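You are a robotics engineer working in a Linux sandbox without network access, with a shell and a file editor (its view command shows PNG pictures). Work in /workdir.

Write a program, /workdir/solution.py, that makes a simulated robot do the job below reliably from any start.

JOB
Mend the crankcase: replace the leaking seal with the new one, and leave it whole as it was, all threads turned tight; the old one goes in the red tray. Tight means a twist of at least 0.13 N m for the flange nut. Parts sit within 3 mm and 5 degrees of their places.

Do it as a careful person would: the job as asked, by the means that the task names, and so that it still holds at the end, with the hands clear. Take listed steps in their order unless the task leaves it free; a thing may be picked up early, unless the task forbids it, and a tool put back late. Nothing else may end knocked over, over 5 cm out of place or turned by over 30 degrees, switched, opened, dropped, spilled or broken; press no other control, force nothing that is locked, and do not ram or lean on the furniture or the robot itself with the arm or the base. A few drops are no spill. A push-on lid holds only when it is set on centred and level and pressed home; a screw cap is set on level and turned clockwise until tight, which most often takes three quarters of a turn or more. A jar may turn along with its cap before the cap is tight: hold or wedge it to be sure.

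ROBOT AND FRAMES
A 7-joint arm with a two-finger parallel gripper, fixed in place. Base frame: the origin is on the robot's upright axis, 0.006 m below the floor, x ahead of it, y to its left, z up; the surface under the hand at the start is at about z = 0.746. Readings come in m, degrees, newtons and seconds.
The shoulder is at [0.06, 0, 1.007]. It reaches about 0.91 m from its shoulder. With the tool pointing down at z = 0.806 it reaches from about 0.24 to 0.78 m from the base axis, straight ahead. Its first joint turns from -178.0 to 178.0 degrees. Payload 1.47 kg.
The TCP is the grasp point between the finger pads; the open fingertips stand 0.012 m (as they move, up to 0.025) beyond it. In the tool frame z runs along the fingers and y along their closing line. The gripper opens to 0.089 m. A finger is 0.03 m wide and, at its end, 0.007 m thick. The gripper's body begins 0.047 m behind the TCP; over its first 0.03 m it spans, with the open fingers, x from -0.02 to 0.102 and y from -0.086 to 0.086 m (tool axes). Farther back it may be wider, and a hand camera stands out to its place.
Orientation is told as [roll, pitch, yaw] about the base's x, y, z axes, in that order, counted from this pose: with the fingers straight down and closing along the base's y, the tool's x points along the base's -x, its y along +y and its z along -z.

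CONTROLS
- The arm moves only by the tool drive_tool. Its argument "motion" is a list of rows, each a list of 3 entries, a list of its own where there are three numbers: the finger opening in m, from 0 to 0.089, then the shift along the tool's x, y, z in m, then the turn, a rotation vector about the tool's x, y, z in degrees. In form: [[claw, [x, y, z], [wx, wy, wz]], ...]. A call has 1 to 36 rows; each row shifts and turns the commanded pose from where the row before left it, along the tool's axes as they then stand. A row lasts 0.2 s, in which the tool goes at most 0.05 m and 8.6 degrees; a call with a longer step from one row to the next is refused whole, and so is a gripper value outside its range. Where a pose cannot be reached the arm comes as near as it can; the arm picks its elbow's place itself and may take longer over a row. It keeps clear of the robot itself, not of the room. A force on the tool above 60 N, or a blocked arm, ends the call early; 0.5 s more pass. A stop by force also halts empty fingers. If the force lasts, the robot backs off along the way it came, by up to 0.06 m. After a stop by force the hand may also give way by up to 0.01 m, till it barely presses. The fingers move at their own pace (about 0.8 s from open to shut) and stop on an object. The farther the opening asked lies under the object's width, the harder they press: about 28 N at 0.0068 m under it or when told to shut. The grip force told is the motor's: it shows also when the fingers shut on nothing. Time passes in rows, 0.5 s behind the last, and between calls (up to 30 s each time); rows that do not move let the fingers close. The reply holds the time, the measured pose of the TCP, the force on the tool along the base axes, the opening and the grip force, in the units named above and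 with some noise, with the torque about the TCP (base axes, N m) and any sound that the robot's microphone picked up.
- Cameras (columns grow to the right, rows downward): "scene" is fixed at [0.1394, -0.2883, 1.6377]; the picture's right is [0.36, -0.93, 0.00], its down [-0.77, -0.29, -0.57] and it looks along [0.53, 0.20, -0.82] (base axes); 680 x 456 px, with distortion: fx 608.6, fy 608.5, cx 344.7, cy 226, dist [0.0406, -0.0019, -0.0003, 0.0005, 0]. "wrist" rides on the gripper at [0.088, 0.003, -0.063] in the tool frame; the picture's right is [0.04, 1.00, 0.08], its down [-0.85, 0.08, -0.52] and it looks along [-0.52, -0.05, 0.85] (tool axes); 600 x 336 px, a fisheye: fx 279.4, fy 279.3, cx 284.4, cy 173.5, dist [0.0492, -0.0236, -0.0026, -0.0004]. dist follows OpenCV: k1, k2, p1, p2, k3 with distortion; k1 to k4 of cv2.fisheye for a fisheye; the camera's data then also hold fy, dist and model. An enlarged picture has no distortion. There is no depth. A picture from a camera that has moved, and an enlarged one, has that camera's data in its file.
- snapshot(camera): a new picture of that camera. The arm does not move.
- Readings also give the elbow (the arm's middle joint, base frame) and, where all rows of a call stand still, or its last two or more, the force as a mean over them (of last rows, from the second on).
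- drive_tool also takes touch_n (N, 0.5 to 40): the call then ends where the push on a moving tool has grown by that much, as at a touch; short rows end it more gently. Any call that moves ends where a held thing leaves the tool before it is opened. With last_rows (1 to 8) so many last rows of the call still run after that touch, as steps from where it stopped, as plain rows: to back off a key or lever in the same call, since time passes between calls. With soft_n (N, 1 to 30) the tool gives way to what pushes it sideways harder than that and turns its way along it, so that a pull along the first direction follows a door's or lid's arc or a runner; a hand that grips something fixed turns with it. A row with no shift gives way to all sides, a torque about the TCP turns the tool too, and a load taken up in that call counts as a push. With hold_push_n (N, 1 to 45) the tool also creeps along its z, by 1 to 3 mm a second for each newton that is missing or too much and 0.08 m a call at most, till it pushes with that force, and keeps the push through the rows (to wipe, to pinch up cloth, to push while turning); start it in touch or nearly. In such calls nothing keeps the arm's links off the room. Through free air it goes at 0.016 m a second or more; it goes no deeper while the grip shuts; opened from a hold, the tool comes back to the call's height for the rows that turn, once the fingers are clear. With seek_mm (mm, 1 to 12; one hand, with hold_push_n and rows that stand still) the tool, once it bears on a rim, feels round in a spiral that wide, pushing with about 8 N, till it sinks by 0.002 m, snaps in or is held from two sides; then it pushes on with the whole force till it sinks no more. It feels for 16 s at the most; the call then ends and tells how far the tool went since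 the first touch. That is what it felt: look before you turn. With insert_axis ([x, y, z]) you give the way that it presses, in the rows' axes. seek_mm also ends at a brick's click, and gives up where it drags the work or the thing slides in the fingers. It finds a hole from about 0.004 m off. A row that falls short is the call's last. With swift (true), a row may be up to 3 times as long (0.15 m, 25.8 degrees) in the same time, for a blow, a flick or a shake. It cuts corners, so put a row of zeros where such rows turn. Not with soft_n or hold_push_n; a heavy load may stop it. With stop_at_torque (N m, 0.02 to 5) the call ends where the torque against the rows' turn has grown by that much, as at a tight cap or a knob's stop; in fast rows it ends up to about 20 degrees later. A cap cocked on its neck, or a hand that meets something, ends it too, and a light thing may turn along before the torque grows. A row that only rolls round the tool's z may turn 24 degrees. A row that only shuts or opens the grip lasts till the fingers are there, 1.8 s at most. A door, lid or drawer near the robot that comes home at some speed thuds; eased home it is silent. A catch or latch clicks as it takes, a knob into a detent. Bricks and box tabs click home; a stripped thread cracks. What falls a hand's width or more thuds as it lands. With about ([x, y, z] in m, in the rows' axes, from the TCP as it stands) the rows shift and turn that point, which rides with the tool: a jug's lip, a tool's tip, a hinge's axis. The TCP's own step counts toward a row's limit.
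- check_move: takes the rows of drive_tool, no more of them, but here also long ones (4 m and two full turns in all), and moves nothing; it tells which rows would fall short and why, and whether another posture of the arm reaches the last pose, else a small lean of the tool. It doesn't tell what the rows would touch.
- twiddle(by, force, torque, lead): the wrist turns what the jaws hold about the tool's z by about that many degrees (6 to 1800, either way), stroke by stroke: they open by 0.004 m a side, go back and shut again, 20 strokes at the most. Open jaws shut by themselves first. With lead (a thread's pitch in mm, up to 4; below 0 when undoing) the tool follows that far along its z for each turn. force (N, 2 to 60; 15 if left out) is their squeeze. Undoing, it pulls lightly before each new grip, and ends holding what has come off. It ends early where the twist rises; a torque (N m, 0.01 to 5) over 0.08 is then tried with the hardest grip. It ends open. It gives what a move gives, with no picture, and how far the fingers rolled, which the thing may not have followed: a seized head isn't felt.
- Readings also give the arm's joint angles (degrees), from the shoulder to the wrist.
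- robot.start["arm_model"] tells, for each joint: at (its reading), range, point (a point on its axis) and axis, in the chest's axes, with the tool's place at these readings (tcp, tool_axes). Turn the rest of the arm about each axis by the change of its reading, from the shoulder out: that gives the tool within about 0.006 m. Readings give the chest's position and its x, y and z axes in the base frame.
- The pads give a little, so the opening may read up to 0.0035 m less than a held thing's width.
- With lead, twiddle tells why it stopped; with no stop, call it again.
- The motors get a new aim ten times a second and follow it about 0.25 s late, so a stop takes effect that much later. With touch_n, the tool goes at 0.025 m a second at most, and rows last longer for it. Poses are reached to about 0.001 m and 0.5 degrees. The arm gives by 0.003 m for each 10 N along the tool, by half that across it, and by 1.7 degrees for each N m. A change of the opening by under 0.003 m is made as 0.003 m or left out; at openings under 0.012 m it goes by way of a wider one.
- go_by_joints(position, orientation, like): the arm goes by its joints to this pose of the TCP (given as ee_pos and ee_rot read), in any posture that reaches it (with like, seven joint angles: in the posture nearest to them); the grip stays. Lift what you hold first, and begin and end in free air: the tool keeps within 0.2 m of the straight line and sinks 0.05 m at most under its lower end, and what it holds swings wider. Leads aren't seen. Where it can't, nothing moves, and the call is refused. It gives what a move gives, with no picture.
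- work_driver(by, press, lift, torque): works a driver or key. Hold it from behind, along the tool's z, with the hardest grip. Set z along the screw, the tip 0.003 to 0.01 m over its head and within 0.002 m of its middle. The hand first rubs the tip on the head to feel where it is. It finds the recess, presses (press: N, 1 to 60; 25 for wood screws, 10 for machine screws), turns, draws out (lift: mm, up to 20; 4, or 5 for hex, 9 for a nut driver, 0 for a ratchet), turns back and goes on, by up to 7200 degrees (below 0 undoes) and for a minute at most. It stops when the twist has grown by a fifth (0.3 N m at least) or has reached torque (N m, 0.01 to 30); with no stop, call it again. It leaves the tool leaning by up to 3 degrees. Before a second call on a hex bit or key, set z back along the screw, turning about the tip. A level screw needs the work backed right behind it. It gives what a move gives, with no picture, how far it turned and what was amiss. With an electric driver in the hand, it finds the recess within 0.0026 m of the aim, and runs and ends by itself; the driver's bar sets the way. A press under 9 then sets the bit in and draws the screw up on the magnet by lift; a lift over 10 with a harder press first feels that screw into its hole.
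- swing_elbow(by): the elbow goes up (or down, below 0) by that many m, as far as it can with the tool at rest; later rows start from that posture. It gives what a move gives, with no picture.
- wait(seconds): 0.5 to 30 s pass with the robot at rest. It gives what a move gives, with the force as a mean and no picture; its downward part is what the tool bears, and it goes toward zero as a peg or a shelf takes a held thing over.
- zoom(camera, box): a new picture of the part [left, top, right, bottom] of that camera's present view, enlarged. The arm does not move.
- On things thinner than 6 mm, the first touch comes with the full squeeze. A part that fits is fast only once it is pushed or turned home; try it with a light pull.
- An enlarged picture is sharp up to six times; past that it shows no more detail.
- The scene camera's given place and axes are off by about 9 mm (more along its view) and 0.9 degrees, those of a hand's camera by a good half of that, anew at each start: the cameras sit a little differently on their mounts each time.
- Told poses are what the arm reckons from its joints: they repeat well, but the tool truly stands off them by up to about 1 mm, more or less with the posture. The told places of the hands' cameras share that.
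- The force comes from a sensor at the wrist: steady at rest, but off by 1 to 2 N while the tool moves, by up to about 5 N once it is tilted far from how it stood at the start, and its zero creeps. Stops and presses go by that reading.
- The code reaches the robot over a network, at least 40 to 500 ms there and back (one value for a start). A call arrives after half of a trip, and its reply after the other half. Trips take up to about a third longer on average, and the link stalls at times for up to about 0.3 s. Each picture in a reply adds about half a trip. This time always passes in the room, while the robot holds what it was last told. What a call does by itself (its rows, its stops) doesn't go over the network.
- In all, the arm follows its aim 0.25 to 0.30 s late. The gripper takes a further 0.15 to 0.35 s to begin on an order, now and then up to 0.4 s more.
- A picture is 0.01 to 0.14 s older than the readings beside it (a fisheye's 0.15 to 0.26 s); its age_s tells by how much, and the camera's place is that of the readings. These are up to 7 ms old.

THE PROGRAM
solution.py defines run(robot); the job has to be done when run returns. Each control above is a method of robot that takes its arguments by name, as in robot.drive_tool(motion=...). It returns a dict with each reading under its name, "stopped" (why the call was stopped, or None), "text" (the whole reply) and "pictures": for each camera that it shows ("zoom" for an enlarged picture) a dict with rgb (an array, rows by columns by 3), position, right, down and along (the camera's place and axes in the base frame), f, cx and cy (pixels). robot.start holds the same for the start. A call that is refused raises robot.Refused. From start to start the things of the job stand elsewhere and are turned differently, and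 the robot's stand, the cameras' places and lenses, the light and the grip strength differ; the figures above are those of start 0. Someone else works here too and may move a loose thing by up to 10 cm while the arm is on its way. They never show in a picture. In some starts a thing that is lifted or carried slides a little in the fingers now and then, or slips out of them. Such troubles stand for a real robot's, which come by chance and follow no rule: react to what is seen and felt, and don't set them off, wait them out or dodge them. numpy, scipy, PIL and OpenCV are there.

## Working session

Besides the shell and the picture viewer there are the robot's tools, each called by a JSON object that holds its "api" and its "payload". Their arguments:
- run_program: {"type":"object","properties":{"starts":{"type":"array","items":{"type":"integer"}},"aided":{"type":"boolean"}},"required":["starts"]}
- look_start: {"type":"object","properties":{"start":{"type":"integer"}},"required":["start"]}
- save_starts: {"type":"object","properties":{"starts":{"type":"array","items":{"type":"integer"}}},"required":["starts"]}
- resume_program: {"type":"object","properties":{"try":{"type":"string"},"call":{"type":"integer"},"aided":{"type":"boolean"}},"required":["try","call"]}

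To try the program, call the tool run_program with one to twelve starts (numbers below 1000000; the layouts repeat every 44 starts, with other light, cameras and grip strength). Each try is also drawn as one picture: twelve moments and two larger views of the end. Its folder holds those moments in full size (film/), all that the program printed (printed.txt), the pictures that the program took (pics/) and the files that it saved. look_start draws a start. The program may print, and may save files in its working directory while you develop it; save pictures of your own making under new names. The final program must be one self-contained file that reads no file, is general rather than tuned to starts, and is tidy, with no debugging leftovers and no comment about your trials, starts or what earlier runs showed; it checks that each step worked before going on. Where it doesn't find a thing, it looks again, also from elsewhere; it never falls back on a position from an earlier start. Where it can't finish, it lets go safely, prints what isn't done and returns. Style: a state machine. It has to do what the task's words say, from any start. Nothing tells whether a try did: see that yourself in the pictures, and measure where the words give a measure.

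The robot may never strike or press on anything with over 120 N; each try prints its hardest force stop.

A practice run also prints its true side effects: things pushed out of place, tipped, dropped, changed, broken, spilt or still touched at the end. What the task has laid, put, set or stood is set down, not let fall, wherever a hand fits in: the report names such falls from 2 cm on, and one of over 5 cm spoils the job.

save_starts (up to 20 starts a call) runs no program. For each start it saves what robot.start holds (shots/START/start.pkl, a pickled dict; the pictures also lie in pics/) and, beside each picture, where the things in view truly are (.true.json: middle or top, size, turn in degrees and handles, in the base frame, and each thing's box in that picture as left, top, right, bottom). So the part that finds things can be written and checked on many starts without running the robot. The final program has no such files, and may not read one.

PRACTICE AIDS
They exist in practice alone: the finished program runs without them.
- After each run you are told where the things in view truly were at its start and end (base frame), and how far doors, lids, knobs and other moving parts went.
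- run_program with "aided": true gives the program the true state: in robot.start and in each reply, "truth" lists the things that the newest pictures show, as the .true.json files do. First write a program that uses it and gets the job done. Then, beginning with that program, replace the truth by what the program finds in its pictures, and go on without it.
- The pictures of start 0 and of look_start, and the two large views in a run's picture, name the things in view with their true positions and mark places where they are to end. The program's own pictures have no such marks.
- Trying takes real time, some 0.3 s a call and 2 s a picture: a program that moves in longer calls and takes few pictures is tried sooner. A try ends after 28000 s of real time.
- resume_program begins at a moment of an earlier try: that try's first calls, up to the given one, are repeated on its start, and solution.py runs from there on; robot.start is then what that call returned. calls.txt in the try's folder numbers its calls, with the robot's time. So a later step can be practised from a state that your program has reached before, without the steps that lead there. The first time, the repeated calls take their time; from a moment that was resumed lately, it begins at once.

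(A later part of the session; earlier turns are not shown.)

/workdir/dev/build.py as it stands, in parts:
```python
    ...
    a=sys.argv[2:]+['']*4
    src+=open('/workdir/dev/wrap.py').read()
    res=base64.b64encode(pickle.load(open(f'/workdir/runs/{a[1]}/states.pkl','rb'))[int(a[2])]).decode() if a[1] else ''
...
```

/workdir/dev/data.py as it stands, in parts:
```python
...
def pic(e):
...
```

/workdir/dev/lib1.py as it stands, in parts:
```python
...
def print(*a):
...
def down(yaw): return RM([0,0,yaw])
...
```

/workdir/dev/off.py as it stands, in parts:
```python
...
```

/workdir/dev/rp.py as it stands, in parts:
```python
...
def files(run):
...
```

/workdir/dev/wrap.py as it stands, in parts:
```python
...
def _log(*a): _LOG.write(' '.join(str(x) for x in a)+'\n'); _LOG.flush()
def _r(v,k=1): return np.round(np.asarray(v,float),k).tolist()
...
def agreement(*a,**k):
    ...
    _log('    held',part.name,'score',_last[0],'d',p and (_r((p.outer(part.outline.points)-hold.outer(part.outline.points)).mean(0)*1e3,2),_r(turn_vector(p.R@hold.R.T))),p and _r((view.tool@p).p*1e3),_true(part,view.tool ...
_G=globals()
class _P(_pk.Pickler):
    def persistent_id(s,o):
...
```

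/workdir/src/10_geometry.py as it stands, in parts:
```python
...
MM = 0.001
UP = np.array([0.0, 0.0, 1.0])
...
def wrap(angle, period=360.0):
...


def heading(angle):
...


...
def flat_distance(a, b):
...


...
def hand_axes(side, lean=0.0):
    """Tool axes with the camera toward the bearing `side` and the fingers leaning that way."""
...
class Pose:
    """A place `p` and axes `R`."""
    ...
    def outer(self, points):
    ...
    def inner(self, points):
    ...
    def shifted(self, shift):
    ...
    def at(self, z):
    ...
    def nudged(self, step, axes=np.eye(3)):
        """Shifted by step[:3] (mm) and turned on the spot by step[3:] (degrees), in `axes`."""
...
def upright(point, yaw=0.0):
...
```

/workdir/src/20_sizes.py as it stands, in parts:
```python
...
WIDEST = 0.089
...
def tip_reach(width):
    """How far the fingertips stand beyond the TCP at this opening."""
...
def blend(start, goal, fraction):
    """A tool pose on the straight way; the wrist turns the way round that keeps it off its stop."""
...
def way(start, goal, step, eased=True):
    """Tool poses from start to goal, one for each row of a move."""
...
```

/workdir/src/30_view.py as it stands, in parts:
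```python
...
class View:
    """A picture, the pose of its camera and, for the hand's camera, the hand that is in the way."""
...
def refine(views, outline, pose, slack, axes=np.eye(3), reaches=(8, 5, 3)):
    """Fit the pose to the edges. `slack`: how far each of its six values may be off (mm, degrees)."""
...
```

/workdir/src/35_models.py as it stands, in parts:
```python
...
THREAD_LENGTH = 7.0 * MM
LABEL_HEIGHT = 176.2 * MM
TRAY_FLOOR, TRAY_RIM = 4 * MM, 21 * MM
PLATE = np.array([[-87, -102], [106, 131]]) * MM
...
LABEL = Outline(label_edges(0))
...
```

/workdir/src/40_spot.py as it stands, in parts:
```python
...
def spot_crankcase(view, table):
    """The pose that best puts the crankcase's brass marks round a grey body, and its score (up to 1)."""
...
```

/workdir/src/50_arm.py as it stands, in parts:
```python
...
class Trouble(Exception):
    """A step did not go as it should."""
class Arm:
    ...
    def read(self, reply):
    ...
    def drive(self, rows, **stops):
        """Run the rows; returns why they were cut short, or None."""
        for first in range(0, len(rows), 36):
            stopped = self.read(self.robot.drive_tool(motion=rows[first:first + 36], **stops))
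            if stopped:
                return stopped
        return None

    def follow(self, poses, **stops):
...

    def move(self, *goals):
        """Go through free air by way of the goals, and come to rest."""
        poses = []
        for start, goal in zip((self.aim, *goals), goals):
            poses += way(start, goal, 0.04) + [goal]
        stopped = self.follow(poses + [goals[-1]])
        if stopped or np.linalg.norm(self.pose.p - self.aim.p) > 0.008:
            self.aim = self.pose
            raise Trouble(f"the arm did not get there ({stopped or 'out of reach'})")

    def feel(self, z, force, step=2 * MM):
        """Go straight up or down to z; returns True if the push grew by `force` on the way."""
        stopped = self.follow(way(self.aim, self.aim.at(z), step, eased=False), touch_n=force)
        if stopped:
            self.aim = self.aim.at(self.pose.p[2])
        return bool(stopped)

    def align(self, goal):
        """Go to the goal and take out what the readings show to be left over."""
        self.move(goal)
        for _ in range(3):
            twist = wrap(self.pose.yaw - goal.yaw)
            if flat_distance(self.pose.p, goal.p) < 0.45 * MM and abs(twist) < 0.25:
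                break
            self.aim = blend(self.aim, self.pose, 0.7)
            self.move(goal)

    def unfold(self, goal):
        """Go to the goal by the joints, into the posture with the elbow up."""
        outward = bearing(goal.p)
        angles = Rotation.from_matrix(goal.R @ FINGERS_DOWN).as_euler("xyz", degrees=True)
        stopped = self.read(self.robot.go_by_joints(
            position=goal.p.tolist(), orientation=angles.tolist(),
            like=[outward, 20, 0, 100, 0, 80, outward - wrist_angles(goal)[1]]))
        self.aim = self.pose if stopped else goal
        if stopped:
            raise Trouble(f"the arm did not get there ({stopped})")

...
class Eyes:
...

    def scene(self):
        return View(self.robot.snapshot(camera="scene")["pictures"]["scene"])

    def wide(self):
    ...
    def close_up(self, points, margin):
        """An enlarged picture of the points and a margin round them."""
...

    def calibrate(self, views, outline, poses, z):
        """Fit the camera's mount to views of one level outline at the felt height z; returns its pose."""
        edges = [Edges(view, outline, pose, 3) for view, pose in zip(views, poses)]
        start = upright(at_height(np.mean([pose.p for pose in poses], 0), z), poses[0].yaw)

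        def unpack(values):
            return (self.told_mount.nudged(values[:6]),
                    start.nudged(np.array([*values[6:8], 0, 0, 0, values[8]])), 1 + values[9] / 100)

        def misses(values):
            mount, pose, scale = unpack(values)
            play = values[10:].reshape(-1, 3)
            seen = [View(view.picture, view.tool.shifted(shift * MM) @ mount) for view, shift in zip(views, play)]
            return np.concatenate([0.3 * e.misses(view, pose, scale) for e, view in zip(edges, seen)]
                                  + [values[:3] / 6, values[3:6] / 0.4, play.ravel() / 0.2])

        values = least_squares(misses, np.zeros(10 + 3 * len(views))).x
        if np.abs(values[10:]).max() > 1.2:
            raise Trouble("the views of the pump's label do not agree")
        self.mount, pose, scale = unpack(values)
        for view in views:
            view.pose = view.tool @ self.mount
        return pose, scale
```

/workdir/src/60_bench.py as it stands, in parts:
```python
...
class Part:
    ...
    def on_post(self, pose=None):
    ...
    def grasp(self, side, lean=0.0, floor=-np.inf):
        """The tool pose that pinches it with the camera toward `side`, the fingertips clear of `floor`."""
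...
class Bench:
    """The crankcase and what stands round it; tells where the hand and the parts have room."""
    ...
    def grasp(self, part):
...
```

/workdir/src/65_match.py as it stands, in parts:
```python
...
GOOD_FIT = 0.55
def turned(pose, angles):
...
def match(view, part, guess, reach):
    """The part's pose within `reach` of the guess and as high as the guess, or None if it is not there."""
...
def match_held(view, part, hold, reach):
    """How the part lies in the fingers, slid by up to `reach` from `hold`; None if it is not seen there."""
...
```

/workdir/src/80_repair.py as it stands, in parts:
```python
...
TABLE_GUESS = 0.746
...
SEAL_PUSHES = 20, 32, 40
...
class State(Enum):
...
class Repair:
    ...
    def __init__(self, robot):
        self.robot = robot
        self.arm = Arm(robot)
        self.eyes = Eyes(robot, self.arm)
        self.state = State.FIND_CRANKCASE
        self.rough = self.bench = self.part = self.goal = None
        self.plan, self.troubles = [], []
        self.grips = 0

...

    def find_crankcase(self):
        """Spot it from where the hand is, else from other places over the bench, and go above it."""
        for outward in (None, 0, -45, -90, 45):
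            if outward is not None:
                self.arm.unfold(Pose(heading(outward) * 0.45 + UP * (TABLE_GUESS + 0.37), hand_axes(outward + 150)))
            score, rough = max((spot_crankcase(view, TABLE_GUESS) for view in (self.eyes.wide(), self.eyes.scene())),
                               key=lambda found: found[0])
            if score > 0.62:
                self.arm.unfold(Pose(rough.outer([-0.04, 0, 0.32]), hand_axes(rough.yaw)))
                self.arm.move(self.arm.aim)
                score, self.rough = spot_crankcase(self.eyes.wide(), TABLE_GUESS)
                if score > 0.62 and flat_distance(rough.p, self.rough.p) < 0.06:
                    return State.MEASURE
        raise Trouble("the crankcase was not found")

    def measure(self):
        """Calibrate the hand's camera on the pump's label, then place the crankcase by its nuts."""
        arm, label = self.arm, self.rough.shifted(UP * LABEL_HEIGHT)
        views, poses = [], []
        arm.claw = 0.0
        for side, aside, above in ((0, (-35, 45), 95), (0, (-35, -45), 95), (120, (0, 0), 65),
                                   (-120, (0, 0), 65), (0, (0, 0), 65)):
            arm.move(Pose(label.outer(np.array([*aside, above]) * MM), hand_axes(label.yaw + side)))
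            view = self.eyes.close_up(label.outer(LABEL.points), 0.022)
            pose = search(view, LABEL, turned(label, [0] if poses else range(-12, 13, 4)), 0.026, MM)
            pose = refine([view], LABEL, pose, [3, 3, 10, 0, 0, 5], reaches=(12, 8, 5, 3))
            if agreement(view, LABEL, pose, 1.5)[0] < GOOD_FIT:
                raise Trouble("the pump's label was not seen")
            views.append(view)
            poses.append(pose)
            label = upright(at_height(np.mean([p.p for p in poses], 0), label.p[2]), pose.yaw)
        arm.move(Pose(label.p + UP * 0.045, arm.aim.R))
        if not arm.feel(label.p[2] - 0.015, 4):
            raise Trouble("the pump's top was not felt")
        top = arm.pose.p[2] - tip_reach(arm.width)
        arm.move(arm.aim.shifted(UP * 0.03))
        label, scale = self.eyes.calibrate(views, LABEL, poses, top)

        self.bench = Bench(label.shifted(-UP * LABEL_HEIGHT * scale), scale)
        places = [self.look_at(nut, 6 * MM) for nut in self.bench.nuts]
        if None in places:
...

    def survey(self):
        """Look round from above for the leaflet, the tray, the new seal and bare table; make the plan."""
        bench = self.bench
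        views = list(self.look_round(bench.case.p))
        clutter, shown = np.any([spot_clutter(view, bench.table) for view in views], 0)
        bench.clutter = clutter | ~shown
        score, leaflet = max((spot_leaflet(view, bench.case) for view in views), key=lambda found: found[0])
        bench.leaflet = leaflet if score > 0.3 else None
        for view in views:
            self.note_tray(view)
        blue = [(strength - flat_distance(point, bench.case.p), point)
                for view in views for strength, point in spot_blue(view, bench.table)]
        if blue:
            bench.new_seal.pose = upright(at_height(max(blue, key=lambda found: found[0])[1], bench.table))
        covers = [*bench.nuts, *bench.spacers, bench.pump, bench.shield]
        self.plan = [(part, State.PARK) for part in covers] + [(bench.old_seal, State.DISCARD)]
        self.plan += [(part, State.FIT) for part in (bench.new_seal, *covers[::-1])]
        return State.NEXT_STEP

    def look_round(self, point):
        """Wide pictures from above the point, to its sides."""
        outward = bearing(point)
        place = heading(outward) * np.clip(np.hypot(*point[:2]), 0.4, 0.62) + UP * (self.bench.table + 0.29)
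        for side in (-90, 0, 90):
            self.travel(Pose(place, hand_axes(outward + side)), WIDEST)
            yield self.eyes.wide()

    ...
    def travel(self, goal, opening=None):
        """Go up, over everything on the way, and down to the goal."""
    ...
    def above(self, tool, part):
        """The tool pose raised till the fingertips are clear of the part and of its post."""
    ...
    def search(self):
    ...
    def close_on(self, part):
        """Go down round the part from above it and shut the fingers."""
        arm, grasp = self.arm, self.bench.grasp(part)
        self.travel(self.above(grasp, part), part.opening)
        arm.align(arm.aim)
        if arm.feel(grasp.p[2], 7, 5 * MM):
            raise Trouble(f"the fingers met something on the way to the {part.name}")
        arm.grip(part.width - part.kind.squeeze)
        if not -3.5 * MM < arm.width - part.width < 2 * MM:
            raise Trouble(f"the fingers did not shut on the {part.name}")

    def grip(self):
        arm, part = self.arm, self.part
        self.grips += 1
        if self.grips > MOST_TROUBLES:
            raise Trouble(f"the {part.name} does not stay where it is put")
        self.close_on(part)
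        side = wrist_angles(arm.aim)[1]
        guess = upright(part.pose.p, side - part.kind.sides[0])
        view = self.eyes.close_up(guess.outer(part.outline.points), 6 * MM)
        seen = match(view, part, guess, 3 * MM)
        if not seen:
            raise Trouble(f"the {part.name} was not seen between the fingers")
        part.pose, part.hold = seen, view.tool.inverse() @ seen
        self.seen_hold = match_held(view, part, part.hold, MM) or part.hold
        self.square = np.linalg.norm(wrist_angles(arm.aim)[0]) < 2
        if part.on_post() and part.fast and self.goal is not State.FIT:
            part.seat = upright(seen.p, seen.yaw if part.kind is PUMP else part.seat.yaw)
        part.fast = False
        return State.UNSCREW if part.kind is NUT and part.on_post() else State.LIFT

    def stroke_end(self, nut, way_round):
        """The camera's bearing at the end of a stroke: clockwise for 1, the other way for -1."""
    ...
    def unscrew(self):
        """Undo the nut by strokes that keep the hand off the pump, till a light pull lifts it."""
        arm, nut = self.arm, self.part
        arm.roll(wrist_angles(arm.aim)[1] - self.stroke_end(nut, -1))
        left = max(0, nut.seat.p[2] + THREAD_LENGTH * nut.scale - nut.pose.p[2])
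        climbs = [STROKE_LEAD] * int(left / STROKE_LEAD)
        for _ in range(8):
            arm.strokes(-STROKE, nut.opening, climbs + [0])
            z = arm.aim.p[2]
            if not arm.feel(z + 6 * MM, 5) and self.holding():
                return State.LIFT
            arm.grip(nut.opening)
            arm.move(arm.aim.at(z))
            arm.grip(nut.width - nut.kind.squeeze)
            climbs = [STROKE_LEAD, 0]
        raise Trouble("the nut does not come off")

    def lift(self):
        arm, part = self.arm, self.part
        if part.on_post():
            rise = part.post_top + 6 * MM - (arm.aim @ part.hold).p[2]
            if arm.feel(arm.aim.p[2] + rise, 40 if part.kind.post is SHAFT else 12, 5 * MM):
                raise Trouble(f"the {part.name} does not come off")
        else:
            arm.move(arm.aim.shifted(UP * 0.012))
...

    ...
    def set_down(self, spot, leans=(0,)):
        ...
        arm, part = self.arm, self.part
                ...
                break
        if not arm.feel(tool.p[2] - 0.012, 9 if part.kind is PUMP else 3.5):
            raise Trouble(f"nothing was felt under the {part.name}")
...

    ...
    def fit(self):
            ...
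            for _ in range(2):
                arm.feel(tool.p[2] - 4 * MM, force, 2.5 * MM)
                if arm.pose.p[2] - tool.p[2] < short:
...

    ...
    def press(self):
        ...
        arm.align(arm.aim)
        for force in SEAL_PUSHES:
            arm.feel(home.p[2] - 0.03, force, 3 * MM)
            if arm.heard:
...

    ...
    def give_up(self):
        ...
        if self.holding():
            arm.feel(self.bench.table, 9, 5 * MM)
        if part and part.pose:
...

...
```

View /workdir/view/m.png

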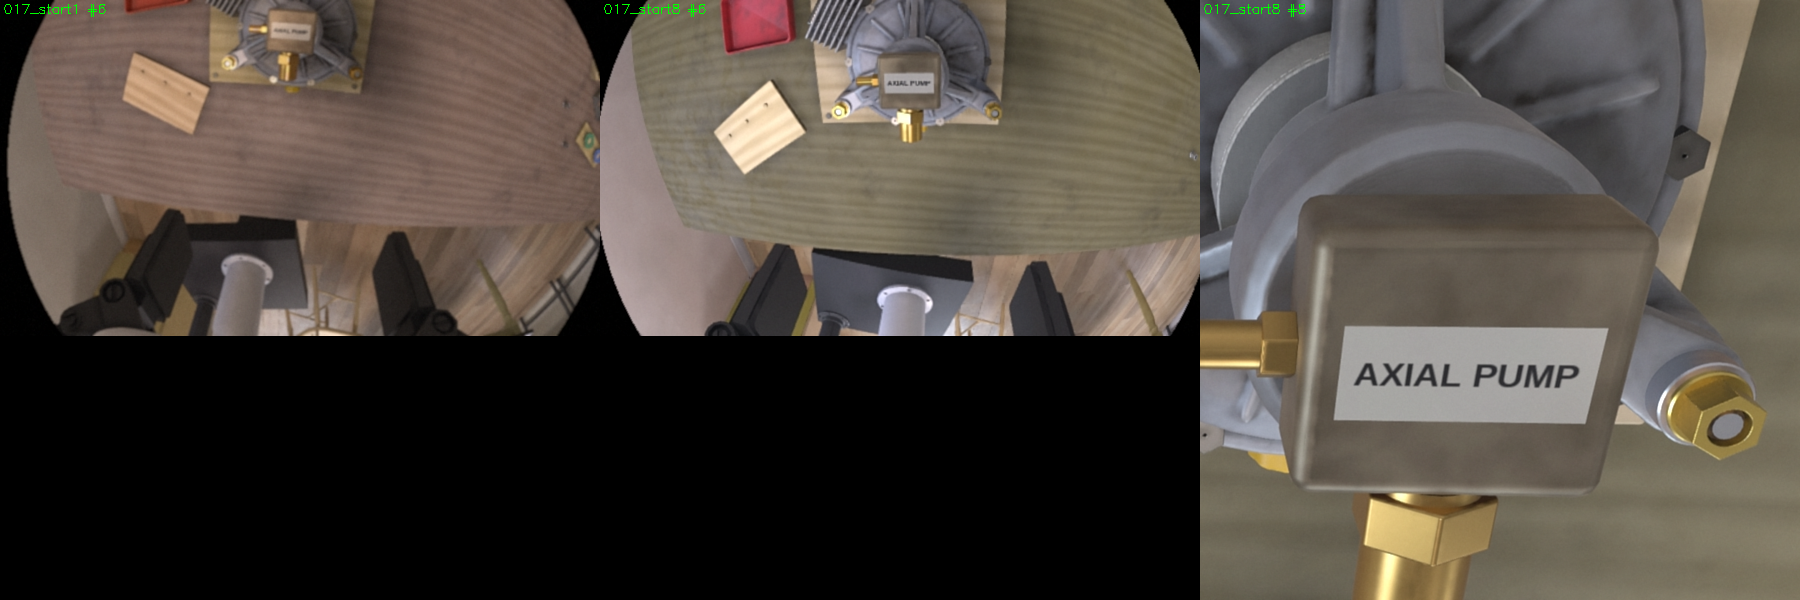

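```bash
cd /workdir && cat >> src/65_match.py <<'E'
def match_label(view, guess, angles):
    """The pose of the pump's label near a rough guess, or None."""
    ray = guess.p - view.pose.p
    guesses = [pose.shifted(ray * depth) for pose in turned(guess, angles) for depth in (-0.14, -0.07, 0, 0.07, 0.14)]
    pose = search(view, LABEL, guesses, 0.026, 1.2 * MM)
    pose = refine([view], LABEL, pose, [5, 5, 10, 0, 0, 5], reaches=(12, 8, 5, 3))
    return pose if agreement(view, LABEL, pose, 1.5)[0] > 0.75 else None


E
python3 - <<'E'
s=open('/workdir/src/80_repair.py').read()
s=s.replace('''                self.arm.unfold(Pose(rough.outer([-0.04, 0, 0.32]), hand_axes(rough.yaw)))
''','''                self.arm.unfold(self.eyes.overhead(rough.p + UP * 0.39, rough.yaw))
''')
s=s.replace('''            pose = search(view, LABEL, turned(label, [0] if poses else range(-12, 13, 4)), 0.026, MM)
            pose = refine([view], LABEL, pose, [3, 3, 10, 0, 0, 5], reaches=(12, 8, 5, 3))
            if agreement(view, LABEL, pose, 1.5)[0] < GOOD_FIT:
''','''            pose = match_label(view, label, [0] if poses else range(-10, 11, 5))
            if not pose:
''')
s=s.replace('''UP * (self.bench.table + 0.29)
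        for side in (-90, 0, 90):
            self.travel(Pose(place, hand_axes(outward + side)), WIDEST)
''','''UP * (self.bench.table + 0.39)
        for side, lean in ((-90, 0), (0, 20), (90, 0)):
            self.travel(self.eyes.overhead(place, outward + side, lean), WIDEST)
''').replace("0.4, 0.62) + UP","0.4, 0.58) + UP")
open('/workdir/src/80_repair.py','w').write(s)
s=open('/workdir/src/50_arm.py').read()
s=s.replace('''    def scene(self):
''','''    def overhead(self, place, side, lean=20):
        """The tool pose that brings the camera to the place; at the usual lean it looks about straight down."""
        axes = hand_axes(side, lean)
        return Pose(place - axes @ self.mount.p, axes)

    def scene(self):
''')
open('/workdir/src/50_arm.py','w').write(s)
E
python3 - <<'E'
import sys,time; sys.path.insert(0,'dev')
from off import *
from rp import files
F=files('017_start8')
for n in (8,16,24):
    v=View(pic(F[n])); t=time.time()
    p=match_label(v,upright([0.581,0.076,0.746+0.1762],9),range(-10,11,5)); print(p.p,p.yaw,agreement(v,LABEL,p,1.5),time.time()-t)
E
python3 dev/build.py dev "job.part is not None and job.part is job.bench.nuts[1]"
```

```text
[0.58073412 0.07961225 0.9406248 ] 11.010188111881511 [0.9817538] 0.5025424957275391
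[0.58012118 0.07976371 0.94102426] 11.017401320963595 [0.98214953] 0.405545711517334
[0.57976815 0.07965637 0.94062644] 11.02238887179153 [0.98200935] 0.35543274879455566
```

{"api": "run_program", "payload": {"starts": [1,8], "aided": true}}

```text
start 1: the program ran to its end; ended at 323 s after 211 calls; force stops 0; side effects: none; picture: runs/018_start1/film.png
truly, at the start (base frame, m): splash shield middle [0.566, -0.18, 0.812], turned -101.0 degrees; three-legged pump middle [0.587, -0.184, 0.857], turned -101.0 degrees; steel spacer middle [0.651, -0.196, 0.82], turned -101.0 degrees; steel spacer middle [0.537, -0.098, 0.82], turned -101.0 degrees; steel spacer middle [0.509, -0.246, 0.82], turned -101.0 degrees; new seal middle [0.714, -0.316, 0.741], turned -168.0 degrees; flange nut middle [0.651, -0.196, 0.829], turned -101.0 degrees; flange nut middle [0.537, -0.098, 0.829], turned -101.0 degrees; flange nut middle [0.509, -0.246, 0.829], turned -101.0 degrees; red tray top [0.681, 0.024, 0.739], turned -97.0 degrees; peg board middle [0.499, 0.055, 0.742], turned -124.0 degrees
truly, at the end (base frame, m): splash shield middle [0.566, -0.18, 0.812], turned -101.0 degrees; three-legged pump middle [0.587, -0.184, 0.857], turned -101.0 degrees; steel spacer middle [0.651, -0.196, 0.82], turned -101.0 degrees; steel spacer middle [0.537, -0.098, 0.82], turned -101.0 degrees; steel spacer middle [0.509, -0.246, 0.82], turned -101.0 degrees; new seal middle [0.714, -0.316, 0.741], turned -168.0 degrees; flange nut middle [0.651, -0.196, 0.829], turned -101.0 degrees; flange nut middle [0.537, -0.098, 0.829], turned -101.0 degrees; flange nut middle [0.509, -0.246, 0.829], turned -101.0 degrees; red tray top [0.681, 0.024,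 0.739], turned -97.0 degrees; peg board middle [0.499, 0.055, 0.742], turned -124.0 degrees; red tray middle [0.681, 0.024, 0.745], turned -97.0 degrees
trouble 30 FIND_CRANKCASE the crankcase was not found
trouble 60 FIND_CRANKCASE the crankcase was not found
trouble 90 FIND_CRANKCASE the crankcase was not found
Stopped: the crankcase was not found. Not done: the whole job.

start 8: the program ran to its end; ended at 294 s after 82 calls; force stops 0; side effects: none; picture: runs/018_start8/film.png
truly, at the start (base frame, m): splash shield middle [0.576, 0.07, 0.83], turned -79.0 degrees; three-legged pump middle [0.598, 0.074, 0.877], turned -79.0 degrees; steel spacer middle [0.666, 0.088, 0.838], turned -79.0 degrees; steel spacer middle [0.515, 0.139, 0.838], turned -79.0 degrees; steel spacer middle [0.546, -0.017, 0.838], turned -79.0 degrees; new seal middle [0.744, 0.136, 0.754], turned -92.0 degrees; flange nut middle [0.666, 0.088, 0.848], turned -79.0 degrees; flange nut middle [0.515, 0.139, 0.848], turned -79.0 degrees; flange nut middle [0.546, -0.017, 0.848], turned -79.0 degrees; red tray top [0.604, 0.303, 0.752], turned -78.0 degrees; peg board middle [0.424, 0.307, 0.755], turned -50.0 degrees; red tray middle [0.604, 0.303, 0.759], turned -78.0 degrees
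truly, at the end (base frame, m): splash shield middle [0.576, 0.07, 0.83], turned -79.0 degrees; three-legged pump middle [0.598, 0.074, 0.877], turned -79.0 degrees; steel spacer middle [0.666, 0.088, 0.838], turned -79.0 degrees; steel spacer middle [0.515, 0.139, 0.838], turned -79.0 degrees; steel spacer middle [0.546, -0.017, 0.838], turned -79.0 degrees; new seal middle [0.744, 0.136, 0.754], turned -92.0 degrees; flange nut middle [0.657, -0.124, 0.753], turned -120.0 degrees; flange nut middle [0.515, 0.139, 0.848], turned -79.0 degrees; flange nut middle [0.546, -0.017, 0.848], turned -79.0 degrees; red tray top [0.604, 0.303, 0.752], turned -78.0 degrees; peg board middle [0.424, 0.307, 0.755], turned -50.0 degrees; red tray middle [0.604, 0.303, 0.759], turned -78.0 degrees
trouble 60 PARK the nut did not come down level with its spot
trouble 63 PARK the nut did not come down level with its spot
trouble 66 PARK the nut did not come down level with its spot
Stopped: the nut did not come down level with its spot. Not done: take off the nut, take off the nut, take off the nut, take off the spacer, take off the spacer, take off the spacer, take off the pump, take off the splash shield, put the leaking seal in the red tray, fit the new seal, fit the splash shield, fit the pump, fit the spacer, fit the spacer, fit the spacer, fit the nut, fit the nut, fit the nut.
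```

```bash
cd /workdir && head -90 runs/018_start8/log.txt | cut -c1-200; head -8 runs/018_start1/log.txt; python3 - <<'E'
import sys,time; sys.path.insert(0,'dev')
from off import *
from rp import files
for r in ('018_start1','018_start8'):
  F=files(r)
  for n in (2,3,6):
    s,p=spot_crankcase(View(pic(F[n])),0.746); print(r,n,s,p.p,p.yaw)
E
python3 dev/rp.py 3 1 018_start1:6 018_start8:6
```

```text
  #1 snapshot wrist
STATE FIND_CRANKCASE None None call 1 t 0 real 0
  #2 snapshot wrist
  #3 snapshot scene
  #4 t6 go_by 0  [503.5, 43.8, 1046.9] [0.0, 20.0, -170.9] F [-0.1, -0.1, -0.1] T 0.0 w 88.8 0.2 j [-0.0, 2.0, -5.0]  
  #5 t7 drive 3  [503.4, 44.0, 1046.8] [0.0, 20.0, -170.9] F [-0.2, -0.2, -0.1] T 0.0 w 88.8 0.1 j [-0.0, 2.0, -5.0]  
  #6 snapshot wrist
STATE MEASURE None None call 6 t 7.3 real 9
  #7 t11 drive 7  [531.7, 112.7, 1017.0] [0.1, -0.2, -168.0] F [-0.1, -0.1, -0.1] T -0.01 w 0.0 22.3 j [5.0, -0.0, 2.0]  
  #8 zoom wrist
  #9 t15 drive 6  [553.8, 28.3, 1017.3] [0.1, -0.1, -169.0] F [-0.1, 0.1, -0.1] T 0.0 w 0.0 22.9 j [0.0, -0.0, -8.0]  
  #10 zoom wrist
  #11 t21 drive 25  [579.8, 77.3, 987.0] [0.0, -0.2, -48.9] F [0.1, -0.2, -0.1] T -0.02 w 0.0 23.0 j [9.0, -2.0, -121.0]  
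  #12 zoom wrist
  #13 t30 drive 36  [576.4, 75.5, 987.0] [-0.1, -0.2, 100.2] F [0.3, 0.0, 0.1] T -0.01 w 0.0 22.5 j [-5.0, 1.0, 87.0]  
  #14 t33 drive 12  [575.3, 75.5, 987.2] [-0.2, -0.2, 71.2] F [0.0, 0.1, 0.1] T -0.01 w 0.0 22.2 j [-7.0, 1.0, 116.0]  
  #15 zoom wrist
  #16 t40 drive 25  [576.5, 71.4, 986.8] [0.0, -0.1, -169.0] F [0.1, 0.2, 0.2] T -0.01 w 0.0 22.7 j [1.0, -0.0, -3.0]  
  #17 zoom wrist
  #18 t42 drive 3  [578.1, 72.4, 967.6] [0.0, -0.1, -169.0] F [0.2, 0.1, 0.3] T -0.01 w 0.0 22.5 j [1.0, -0.0, -3.0]  
  #19 t44 drive 31 {'touch': 4} [578.3, 72.7, 955.5] [0.0, -0.1, -169.0] F [-0.2, 0.1, 0.9] T 0.0 w 0.0 21.8 j [1.0, -0.0, -3.0] STOP stopped in row 9: the force on the tool changed by as much as was 
  #20 t46 drive 4  [578.1, 72.6, 985.5] [0.0, -0.1, -169.0] F [0.0, 0.0, 0.2] T 0.0 w 0.0 22.7 j [1.0, -0.0, -3.0]  
  #21 t49 drive 11  [668.8, 87.4, 888.7] [0.0, -0.1, -169.0] F [-0.2, -0.3, 0.1] T -0.01 w 22.7 0.1 j [1.0, -1.0, -2.0]  
  #22 zoom wrist
    match nut score 0.87 guess [668.0, 87.1, 841.6] -> ([664.7, 86.1, 841.6], 10.2, 0) true [666.0, 88.0] foot 0.842 tilt 0 yaw -79.0 (0.3s)
  #23 t58 drive 35  [513.3, 140.1, 888.5] [0.1, -0.1, -48.9] F [0.1, -0.1, 0.2] T 0.0 w 22.7 0.0 j [16.0, -2.0, -112.0]  
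  #24 zoom wrist
    match nut score 0.91 guess [513.4, 139.7, 841.6] -> ([515.5, 137.2, 841.6], 131.1, 0) true [515.0, 139.0] foot 0.842 tilt 0 yaw -79.0 (0.3s)
  #25 t66 drive 36  [537.3, 19.2, 971.9] [0.0, -0.2, 131.1] F [-0.2, 0.1, 0.0] T -0.01 w 22.7 0.1 j [6.0, 0.0, 51.0]  
  #26 t72 drive 22  [545.1, -20.7, 889.0] [0.0, -0.2, 71.1] F [0.0, -0.4, 0.1] T 0.0 w 22.7 0.0 j [3.0, -0.0, 107.0]  
  #27 zoom wrist
    match nut score 0.92 guess [545.2, -20.4, 841.6] -> ([545.8, -17.4, 841.6], -109.1, 0) true [546.0, -17.0] foot 0.842 tilt 0 yaw -79.0 (0.3s)
  mount [-2.35, 6.96, 0.14] [-0.03, -0.23, -0.12] case [575.3, 68.6, 750.9] 11.06 scale 1.0282
STATE SURVEY None None call 27 t 71.6 real 60
  #28 t76 drive 15  [568.4, 159.2, 1079.6] [-0.1, 0.0, 96.7] F [0.0, -0.1, 0.0] T 0.0 w 88.8 0.0 j [12.0, -2.0, 102.0]  
  #29 snapshot wrist
  #30 t82 drive 23  [510.4, 64.8, 1052.7] [0.0, 19.9, -173.2] F [-0.1, -0.1, 0.1] T 0.0 w 88.8 0.1 j [3.0, 1.0, 1.0]  
  #31 snapshot wrist
  #32 t88 drive 23  [582.5, -22.3, 1079.8] [-0.2, 0.0, -83.2] F [-0.1, 0.1, 0.2] T 0.0 w 88.8 0.1 j [-8.0, 1.0, -100.0]  
  #33 snapshot wrist
  survey [([151.0, 165.0, 0.0], -8), ([74.0, 224.0, 0.0], 0), ([169.0, 36.0, 0.0], -11)]
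STATE NEXT_STEP None None call 33 t 87.7 real 88
STATE LOCATE nut PARK call 33 t 87.7 real 88
  #34 t110 drive 24  [664.5, 86.5, 890.9] [0.0, -0.1, -169.0] F [0.2, 0.0, 0.3] T 0.01 w 22.4 0.1 j [-12.0, 7.0, -7.0]  
  #35 zoom wrist
    match nut score 0.9 guess [664.6, 86.1, 844.7] -> ([667.4, 86.5, 844.7], 11.0, 0) true [666.0, 88.0] foot 0.842 tilt 0 yaw -79.0 (0.2s)
STATE GRIP nut PARK call 35 t 109.7 real 99
  #36 t112 drive 3  [666.8, 86.2, 891.1] [0.0, 0.0, -169.0] F [-0.2, 0.1, 0.3] T 0.0 w 22.4 0.0 j [-12.0, 7.0, -7.0]  
  #37 t113 drive 3  [666.8, 86.2, 891.1] [0.0, 0.0, -168.9] F [-0.2, -0.1, 0.2] T -0.01 w 22.4 0.0 j [-12.0, 7.0, -7.0]  
  #38 t114 drive 3  [667.5, 87.2, 892.1] [0.0, 0.0, -169.0] F [-0.1, -0.1, 0.3] T 0.0 w 22.4 0.0 j [-12.0, 7.0, -7.0]  
  #39 t116 drive 3  [667.6, 85.8, 892.0] [0.0, 0.0, -169.0] F [-0.2, -0.1, 0.5] T 0.0 w 22.4 0.1 j [-12.0, 7.0, -7.0]  
  #40 t117 drive 3  [667.4, 87.1, 892.1] [0.0, 0.0, -168.9] F [-0.2, -0.3, 0.2] T 0.0 w 22.4 0.2 j [-12.0, 7.0, -7.0]  
  #41 t119 drive 4 {'touch': 7} [667.0, 86.7, 871.6] [0.0, -0.1, -168.9] F [-0.2, 0.1, 0.4] T 0.01 w 22.4 0.1 j [-11.0, 7.0, -7.0]  
  #42 t120 drive 1  [667.1, 86.4, 872.0] [0.1, -0.1, -169.0] F [0.2, -0.8, 0.4] T -0.01 w 12.7 21.7 j [-11.0, 7.0, -7.0]  
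  #43 zoom wrist
    match nut score 0.84 guess [667.4, 86.5, 844.7] -> ([667.2, 86.5, 844.7], 11.0, 0) true [666.0, 88.0] foot 0.842 tilt 0 yaw -79.0 (0.1s)
    held nut score 0.81 d ([4.1, 0.06, -3.15], [0.0, 4.4, -0.1]) [671.8, 87.4, 847.9] true [666.0, 88.0] foot 0.842 tilt 0 yaw -79.0 (0.1s)
STATE UNSCREW nut PARK call 43 t 120.3 real 108
  #44 t122 drive 2  [666.8, 87.2, 872.1] [0.1, -0.1, -138.7] F [-2.8, -0.3, 1.0] T -0.02 w 12.7 21.4 j [-6.0, 3.0, -35.0]  
  #45 t135 drive 36  [666.6, 87.0, 873.2] [-0.1, 0.0, -138.6] F [-3.2, -0.3, 0.8] T -0.01 w 13.7 19.8 j [-4.0, 3.0, -35.0]  
  #46 t148 drive 36  [666.9, 87.4, 874.3] [0.1, -0.1, -138.8] F [-2.9, -0.2, 1.0] T -0.03 w 12.7 20.9 j [-6.0, 3.0, -35.0]  
  #47 t162 drive 36  [666.8, 87.2, 875.3] [-0.1, -0.2, -139.0] F [-3.9, -0.4, 2.6] T -0.03 w 13.3 20.8 j [-5.0, 3.0, -34.0]  
  #48 t175 drive 36  [666.9, 87.3, 875.7] [0.0, 0.0, -139.1] F [-0.9, -0.2, 0.2] T 0.0 w 12.7 21.3 j [-4.0, 3.0, -34.0]  
  #49 t188 drive 36  [666.7, 87.2, 875.9] [-0.1, -0.3, -138.5] F [-3.5, -1.3, 0.9] T -0.01 w 12.7 20.8 j [-4.0, 2.0, -35.0]  
  #50 t201 drive 36  [666.6, 87.1, 877.5] [-0.1, 0.0, -138.8] F [-4.0, -0.6, 2.1] T -0.01 w 12.7 20.6 j [-3.0, 2.0, -34.0]  
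  #51 t214 drive 36  [666.8, 87.2, 878.0] [0.0, -0.2, -139.1] F [-2.9, 0.0, 0.9] T -0.02 w 12.7 21.3 j [-3.0, 2.0, -34.0]  
  #52 t228 drive 36  [666.6, 86.9, 878.7] [-0.1, -0.1, -138.8] F [-3.1, -0.8, 0.1] T -0.01 w 12.7 20.6 j [-3.0, 2.0, -34.0]  
  #53 t239 drive 27  [667.0, 87.3, 879.1] [0.1, -0.1, -138.8] F [-0.2, -0.4, -0.1] T 0.0 w 13.3 21.0 j [-2.0, 1.0, -34.0]  
  #54 t240 drive 4 {'touch': 5} [667.7, 86.9, 884.9] [0.2, -0.1, -138.9] F [0.3, -0.4, -0.5] T 0.0 w 13.3 21.1 j [-2.0, 1.0, -33.0]  
STATE LIFT nut PARK call 54 t 240.3 real 216
  #55 t241 drive 1 {'touch': 12} [667.5, 87.0, 886.8] [0.2, -0.1, -138.9] F [0.3, -0.4, -0.2] T -0.01 w 13.3 21.6 j [-2.0, 1.0, -33.0]  
STATE PARK nut PARK call 55 t 241.4 real 218
  #56 t246 drive 18  [655.3, -124.8, 787.7] [0.2, -0.1, -149.9] F [-0.3, -0.5, -0.4] T -0.01 w 13.3 20.7 j [-8.0, 6.0, -46.0]  
  #57 zoom wrist
    held nut score 0.95 d ([-4.97, -0.18, 3.13], [-0.0, -4.8, -0.0]) [655.0, -125.7, 760.8] true [655.0, -125.0] foot 0.759 tilt 0 yaw -119.0 (0.1s)
  #58 t248 drive 5  [657.9, -123.7, 791.4] [0.3, 4.7, -150.3] F [0.0, 0.0, -0.1] T -0.01 w 13.3 20.3 j [-6.0, 10.0, -48.0]  
  #59 zoom wrist
    held nut score 0.96 d ([-0.15, -0.09, 0.12], [-0.2, 0.0, -0.3]) [659.3, -123.6, 764.0] true [659.0, -123.0] foot 0.762 tilt 5 yaw -120.0 (0.1s)
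  #60 t252 drive 12 {'touch': 3.5} [658.3, -123.3, 776.7] [0.3, 4.7, -150.3] F [0.2, -0.4, 0.4] T 0.0 w 13.3 21.0 j [-6.0, 10.0, -49.0] STOP stopped in row 11: the force on the tool changed by as much
TROUBLE the nut did not come down level with its spot
STATE RECOVER nut PARK call 60 t 251.8 real 231
STATE PARK nut PARK call 60 t 251.8 real 231
  #61 t254 drive 5  [657.4, -123.7, 791.3] [0.3, 4.7, -150.3] F [0.2, -0.2, -0.6] T -0.01 w 13.3 21.1 j [-6.0, 10.0, -48.0]  
  #62 zoom wrist
    held nut score 0.96 d ([-0.09, -0.1, 0.05], [-0.3, -0.0, -0.4]) [658.7, -123.3, 764.1] true [659.0, -122.0] foot 0.762 tilt 5 yaw -120.0 (0.1s)
  #63 t257 drive 12 {'touch': 3.5} [657.9, -123.7, 776.9] [0.2, 4.7, -150.3] F [-0.3, -0.2, 0.4] T -0.01 w 13.3 21.2 j [-6.0, 10.0, -49.0] STOP stopped in row 11: the force on the tool changed by as m
TROUBLE the nut did not come down level with its spot
STATE RECOVER nut PARK call 63 t 257.2 real 238
STATE PARK nut PARK call 63 t 257.2 real 238
  #64 t259 drive 5  [657.6, -123.7, 791.2] [0.0, 4.6, -149.9] F [0.0, -0.4, -0.2] T 0.0 w 13.3 21.3 j [-6.0, 9.0, -49.0]  
  #1 snapshot wrist
STATE FIND_CRANKCASE None None call 1 t 0 real 0
  #2 snapshot wrist
  #3 snapshot scene
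  #4 t5 go_by 0  [463.0, -173.0, 1047.3] [0.0, 20.2, 168.0] F [0.7, -0.4, -0.4] T 0.01 w 88.7 0.0 j [0.0, 6.0, -16.0]  
  #5 t6 drive 3  [463.1, -172.9, 1047.3] [-0.1, 20.2, 167.9] F [0.3, -0.4, -0.5] T 0.03 w 88.7 0.1 j [0.0, 6.0, -16.0]  
  #6 snapshot wrist
  #7 t10 go_by 0  [449.8, 0.4, 1116.7] [-0.1, -0.1, -29.9] F [0.1, -0.2, -0.2] T -0.01 w 88.7 0.1 j [-12.0, -4.0, -147.0]  
018_start1 2 0.88057315 [ 0.548 -0.17   0.746] -9.0
018_start1 3 0.9564131 [ 0.521 -0.185  0.746] -12.0
018_start1 6 0.66482776 [ 0.596 -0.128  0.746] 39.0
018_start8 2 0.9813389 [0.569 0.058 0.746] 9.0
018_start8 3 0.9796638 [0.575 0.082 0.746] 12.0
018_start8 6 0.9296845 [0.575 0.076 0.746] 12.0
```

View /workdir/view/m.png

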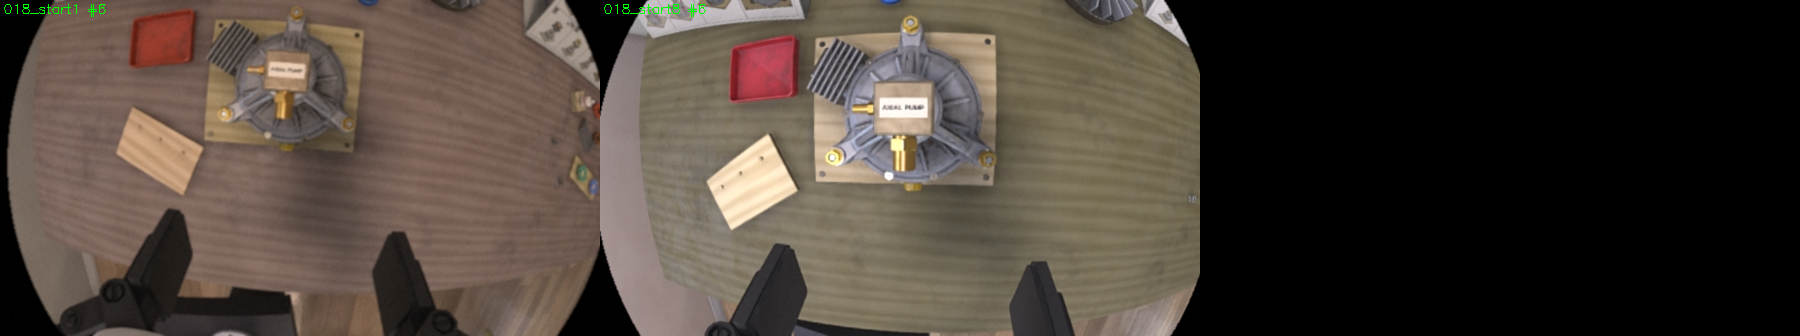

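```bash
cd /workdir && cat > dev/ed.py <<'E'
def sub(f,*pairs):
    p='/workdir/src/'+f; s=open(p).read()
    for a,b in zip(pairs[::2],pairs[1::2]):
        if isinstance(a,tuple):
            i=s.index(a[0]); j=s.index(a[1],i+1) if a[1] else len(s); s=s[:i]+b+s[j:]
        else:
            assert s.count(a)==1,(f,s.count(a),a); s=s.replace(a,b)
    open(p,'w').write(s)
E
python3 - <<'E'
import sys; sys.path.insert(0,'/workdir/dev')
from ed import sub
sub('50_arm.py',('    def calibrate(',None),'''    def calibrate(self, sightings, case, top):
        """Fit the camera's mount and the crankcase's pose and scale together; returns the latter two.

        A sighting is (view, point as seen, that point on the nominal crankcase); `top` is the
        height at which the pump's top was felt.
        """
        rays = np.array([view.pose.inner(seen) for view, seen, _ in sightings])
        rays /= np.linalg.norm(rays, axis=1, keepdims=True)

        def unpack(values):
            scale = 1 + values[9] / 100
            pose = case.nudged(np.array([*values[6:8], 0, 0, 0, values[8]]))
            return self.told_mount.nudged(values[:6]), pose.at(top - PUMP_TOP * scale), scale

        def misses(values):
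            mount, pose, scale = unpack(values)
            points = [(view.tool @ mount).inner(pose.outer(point * scale)) for view, _, point in sightings]
            return np.concatenate([np.cross(points, rays).ravel() / (0.2 * MM), values[:3] / 6, values[3:6] / 0.4])

        fit = least_squares(misses, np.zeros(10))
        if np.abs(fit.fun).max() > 6:
            raise Trouble("the views of the crankcase do not agree")
        self.mount, case, scale = unpack(fit.x)
        return case, scale


''',
('    def move(self','    def unfold('),'''    def move(self, *goals):
        """Go through free air by way of the goals and come to rest; what is left over trims the next move."""
        poses = []
        for start, goal in zip((self.aim, *goals), goals):
            poses += way(start, goal, 0.04) + [goal]
        stopped = self.follow(poses + [goals[-1]])
        if stopped or np.linalg.norm(self.pose.p - self.aim.p) > 0.008:
            self.aim = self.pose
            raise Trouble(f"the arm did not get there ({stopped or 'out of reach'})")
        self.aim = blend(self.aim, self.pose, 0.4)

    def align(self, goal):
        """Go to the goal, and again while the readings show the hand to be off it."""
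        for _ in range(3):
            self.move(goal)
            if flat_distance(self.pose.p, goal.p) < 0.55 * MM and abs(wrap(self.pose.yaw - goal.yaw)) < 0.25:
                break

    def feel(self, goal, force, step=2 * MM):
        """Go slowly up or down to the goal; returns True if the push grew by `force` on the way."""
        start = self.aim
        stopped = self.follow(way(start, goal, step, eased=False), touch_n=force)
        if stopped:
            self.aim = blend(start, goal, np.clip((self.pose.p - start.p)[2] / (goal.p - start.p)[2], 0, 1))
        return bool(stopped)

''')
sub('35_models.py','LABEL_HEIGHT = 176.2 * MM\n','LABEL_HEIGHT, PUMP_TOP = 176.2 * MM, 177.2 * MM\n')
sub('65_match.py',('def match_label',None),'''def match_label(view, guess, reach, angles=(0,)):
    """The pose of the pump's label near a rough guess, or None."""
    ray = guess.p - view.pose.p
    ray /= np.linalg.norm(ray)
    guesses = [pose.shifted(ray * depth * MM) for pose in turned(guess, angles) for depth in (-24, -12, 0, 12, 24)]
    pose = search(view, LABEL, guesses, reach, 1.3 * MM)
    pose = refine([view], LABEL, pose, [5, 5, 10, 0, 0, 5], reaches=(12, 8, 5, 3))
    return pose if agreement(view, LABEL, pose, 1.5)[0] > 0.75 else None


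''')
sub('80_repair.py',('    def find_crankcase','    def survey('),'''    def find_crankcase(self):
        """Spot it from where the hand is, else from other places over the bench; confirm it by its label."""
        arm, eyes = self.arm, self.eyes
        for outward in (None, 0, -45, -90, 45):
            if outward is not None:
                arm.unfold(Pose(heading(outward) * 0.45 + UP * (TABLE_GUESS + 0.37), hand_axes(outward + 150)))
            score, rough = max((spot_crankcase(view, TABLE_GUESS) for view in (eyes.wide(), eyes.scene())),
                               key=lambda found: found[0])
            if score > 0.62:
                label = rough.shifted(UP * LABEL_HEIGHT)
                arm.unfold(eyes.overhead(label.outer([0.02, 0, 0.2]), label.yaw))
                view = eyes.close_up(label.outer(LABEL.points), 0.055)
                self.label = match_label(view, label, 0.055, range(-10, 11, 5))
                if self.label:
                    return State.MEASURE
        raise Trouble("the crankcase was not found")

    def measure(self):
        """Look at the label and the nuts from several sides and feel the pump's top, to calibrate on them."""
        arm, eyes = self.arm, self.eyes
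        label, sightings = self.label.at(TABLE_GUESS + LABEL_HEIGHT), []
        arm.claw = 0.0
        for side, place in ((0, (-35, 45, 95)), (0, (-35, -45, 95)), (-120, (0, 0, 65)), (120, (0, 0, 65)),
                            (0, (0, 0, 65))):
            arm.move(Pose(label.outer(np.array(place) * MM), hand_axes(label.yaw + side)))
            view = eyes.close_up(self.label.outer(LABEL.points), 0.022)
            seen = match_label(view, self.label, 0.028)
            if not seen:
                raise Trouble("the pump's label was not seen")
            sightings.append((view, seen.p, UP * LABEL_HEIGHT))
        arm.move(Pose(np.mean([seen for _, seen, _ in sightings[2:]], 0), arm.aim.R).at(label.p[2] + 0.05))
        if not arm.feel(arm.aim.shifted(-UP * 0.07), 4):
            raise Trouble("the pump's top was not felt")
        top = arm.pose.p[2] - tip_reach(arm.width)
        arm.move(arm.aim.shifted(UP * 0.02))

        self.bench = Bench(*eyes.calibrate(sightings, label, top))
        for nut in sorted(self.bench.nuts, key=lambda nut: wrap(nut.side - label.yaw)):
            crown = self.bench.case.inner(nut.seat.p + UP * nut.height) / nut.scale
            for way_round in (1, -1):
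                self.travel(self.above(nut.grasp(self.stroke_end(nut, way_round)), nut).shifted(UP * 0.01), nut.opening)
                view = eyes.close_up(nut.seat.outer(nut.outline.points), 8 * MM)
                seen = match(view, nut, nut.seat, 8 * MM)
                if not seen:
                    raise Trouble("one of the nuts was not seen")
                sightings.append((view, seen.p + UP * nut.height, crown))
        self.bench = Bench(*eyes.calibrate(sightings, label, top))
        return State.SURVEY

''',
'self.rough = self.bench =','self.label = self.bench =',
'''        arm.align(arm.aim)
        if arm.feel(grasp.p[2], 7, 5 * MM):''','''        if arm.feel(grasp, 7, 5 * MM):''',
'''        self.seen_hold = match_held(view, part, part.hold, MM) or part.hold
''','''        self.seen_hold = not part.on_post() and match_held(view, part, part.hold, MM) or part.hold
''',
'''            z = arm.aim.p[2]
            if not arm.feel(z + 6 * MM, 5) and''','''            turning = arm.aim
            if not arm.feel(turning.shifted(UP * 5 * MM), 5) and''',
'arm.move(arm.aim.at(z))','arm.move(turning)',
'arm.feel(arm.aim.p[2] + rise, 40','arm.feel(arm.aim.shifted(UP * rise), 40',
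'arm.feel(tool.p[2] - 0.012, 9','arm.feel(tool.shifted(-UP * 0.012), 9',
'arm.feel(tool.p[2] - 4 * MM, force','arm.feel(tool.shifted(-UP * (force * 0.6 + 2) * MM), force',
'''        arm.align(arm.aim)
        for force in SEAL_PUSHES:
            arm.feel(home.p[2] - 0.03, force''','''        for force in SEAL_PUSHES:
            arm.feel(home.shifted(-UP * 0.03), force''',
'arm.feel(self.bench.table, 9, 5 * MM)','arm.feel(arm.aim.at(self.bench.table), 9, 5 * MM)')
sub('50_arm.py','''        if stopped:
            raise Trouble(f"the arm did not get there ({stopped})")
''','''        if stopped:
            raise Trouble(f"the arm did not get there ({stopped})")
        self.move(goal)
''')
p='/workdir/dev/wrap.py'; s=open(p).read()
s=s.replace("_G=globals()\n","""_ls=least_squares
def least_squares(f,x,**k):
    r=_ls(f,x,**k)
    if len(x)==10: _log('    BA',_r(r.x,2),'res',_r(np.linalg.norm(r.fun[:-6].reshape(-1,3),axis=1)*0.2,2),'sd',_r(np.sqrt(np.diag(np.linalg.pinv(r.jac.T@r.jac))),2))
    return r
_G=globals()
""")
open(p,'w').write(s)
sub('50_arm.py','''values[:3] / 6, values[3:6] / 0.4])''','''values / doubts])''',
'''        rays /= np.linalg.norm(rays, axis=1, keepdims=True)
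''','''        rays /= np.linalg.norm(rays, axis=1, keepdims=True)
        doubts = np.array([6, 6, 6, 0.4, 0.4, 0.4, 30, 30, 2, 4])
''')
s=open(p).read().replace("r.fun[:-6]","r.fun[:-10]"); open(p,'w').write(s)
E
python3 dev/build.py dev "len(job.troubles)>1"
```

```text
(no output)
```

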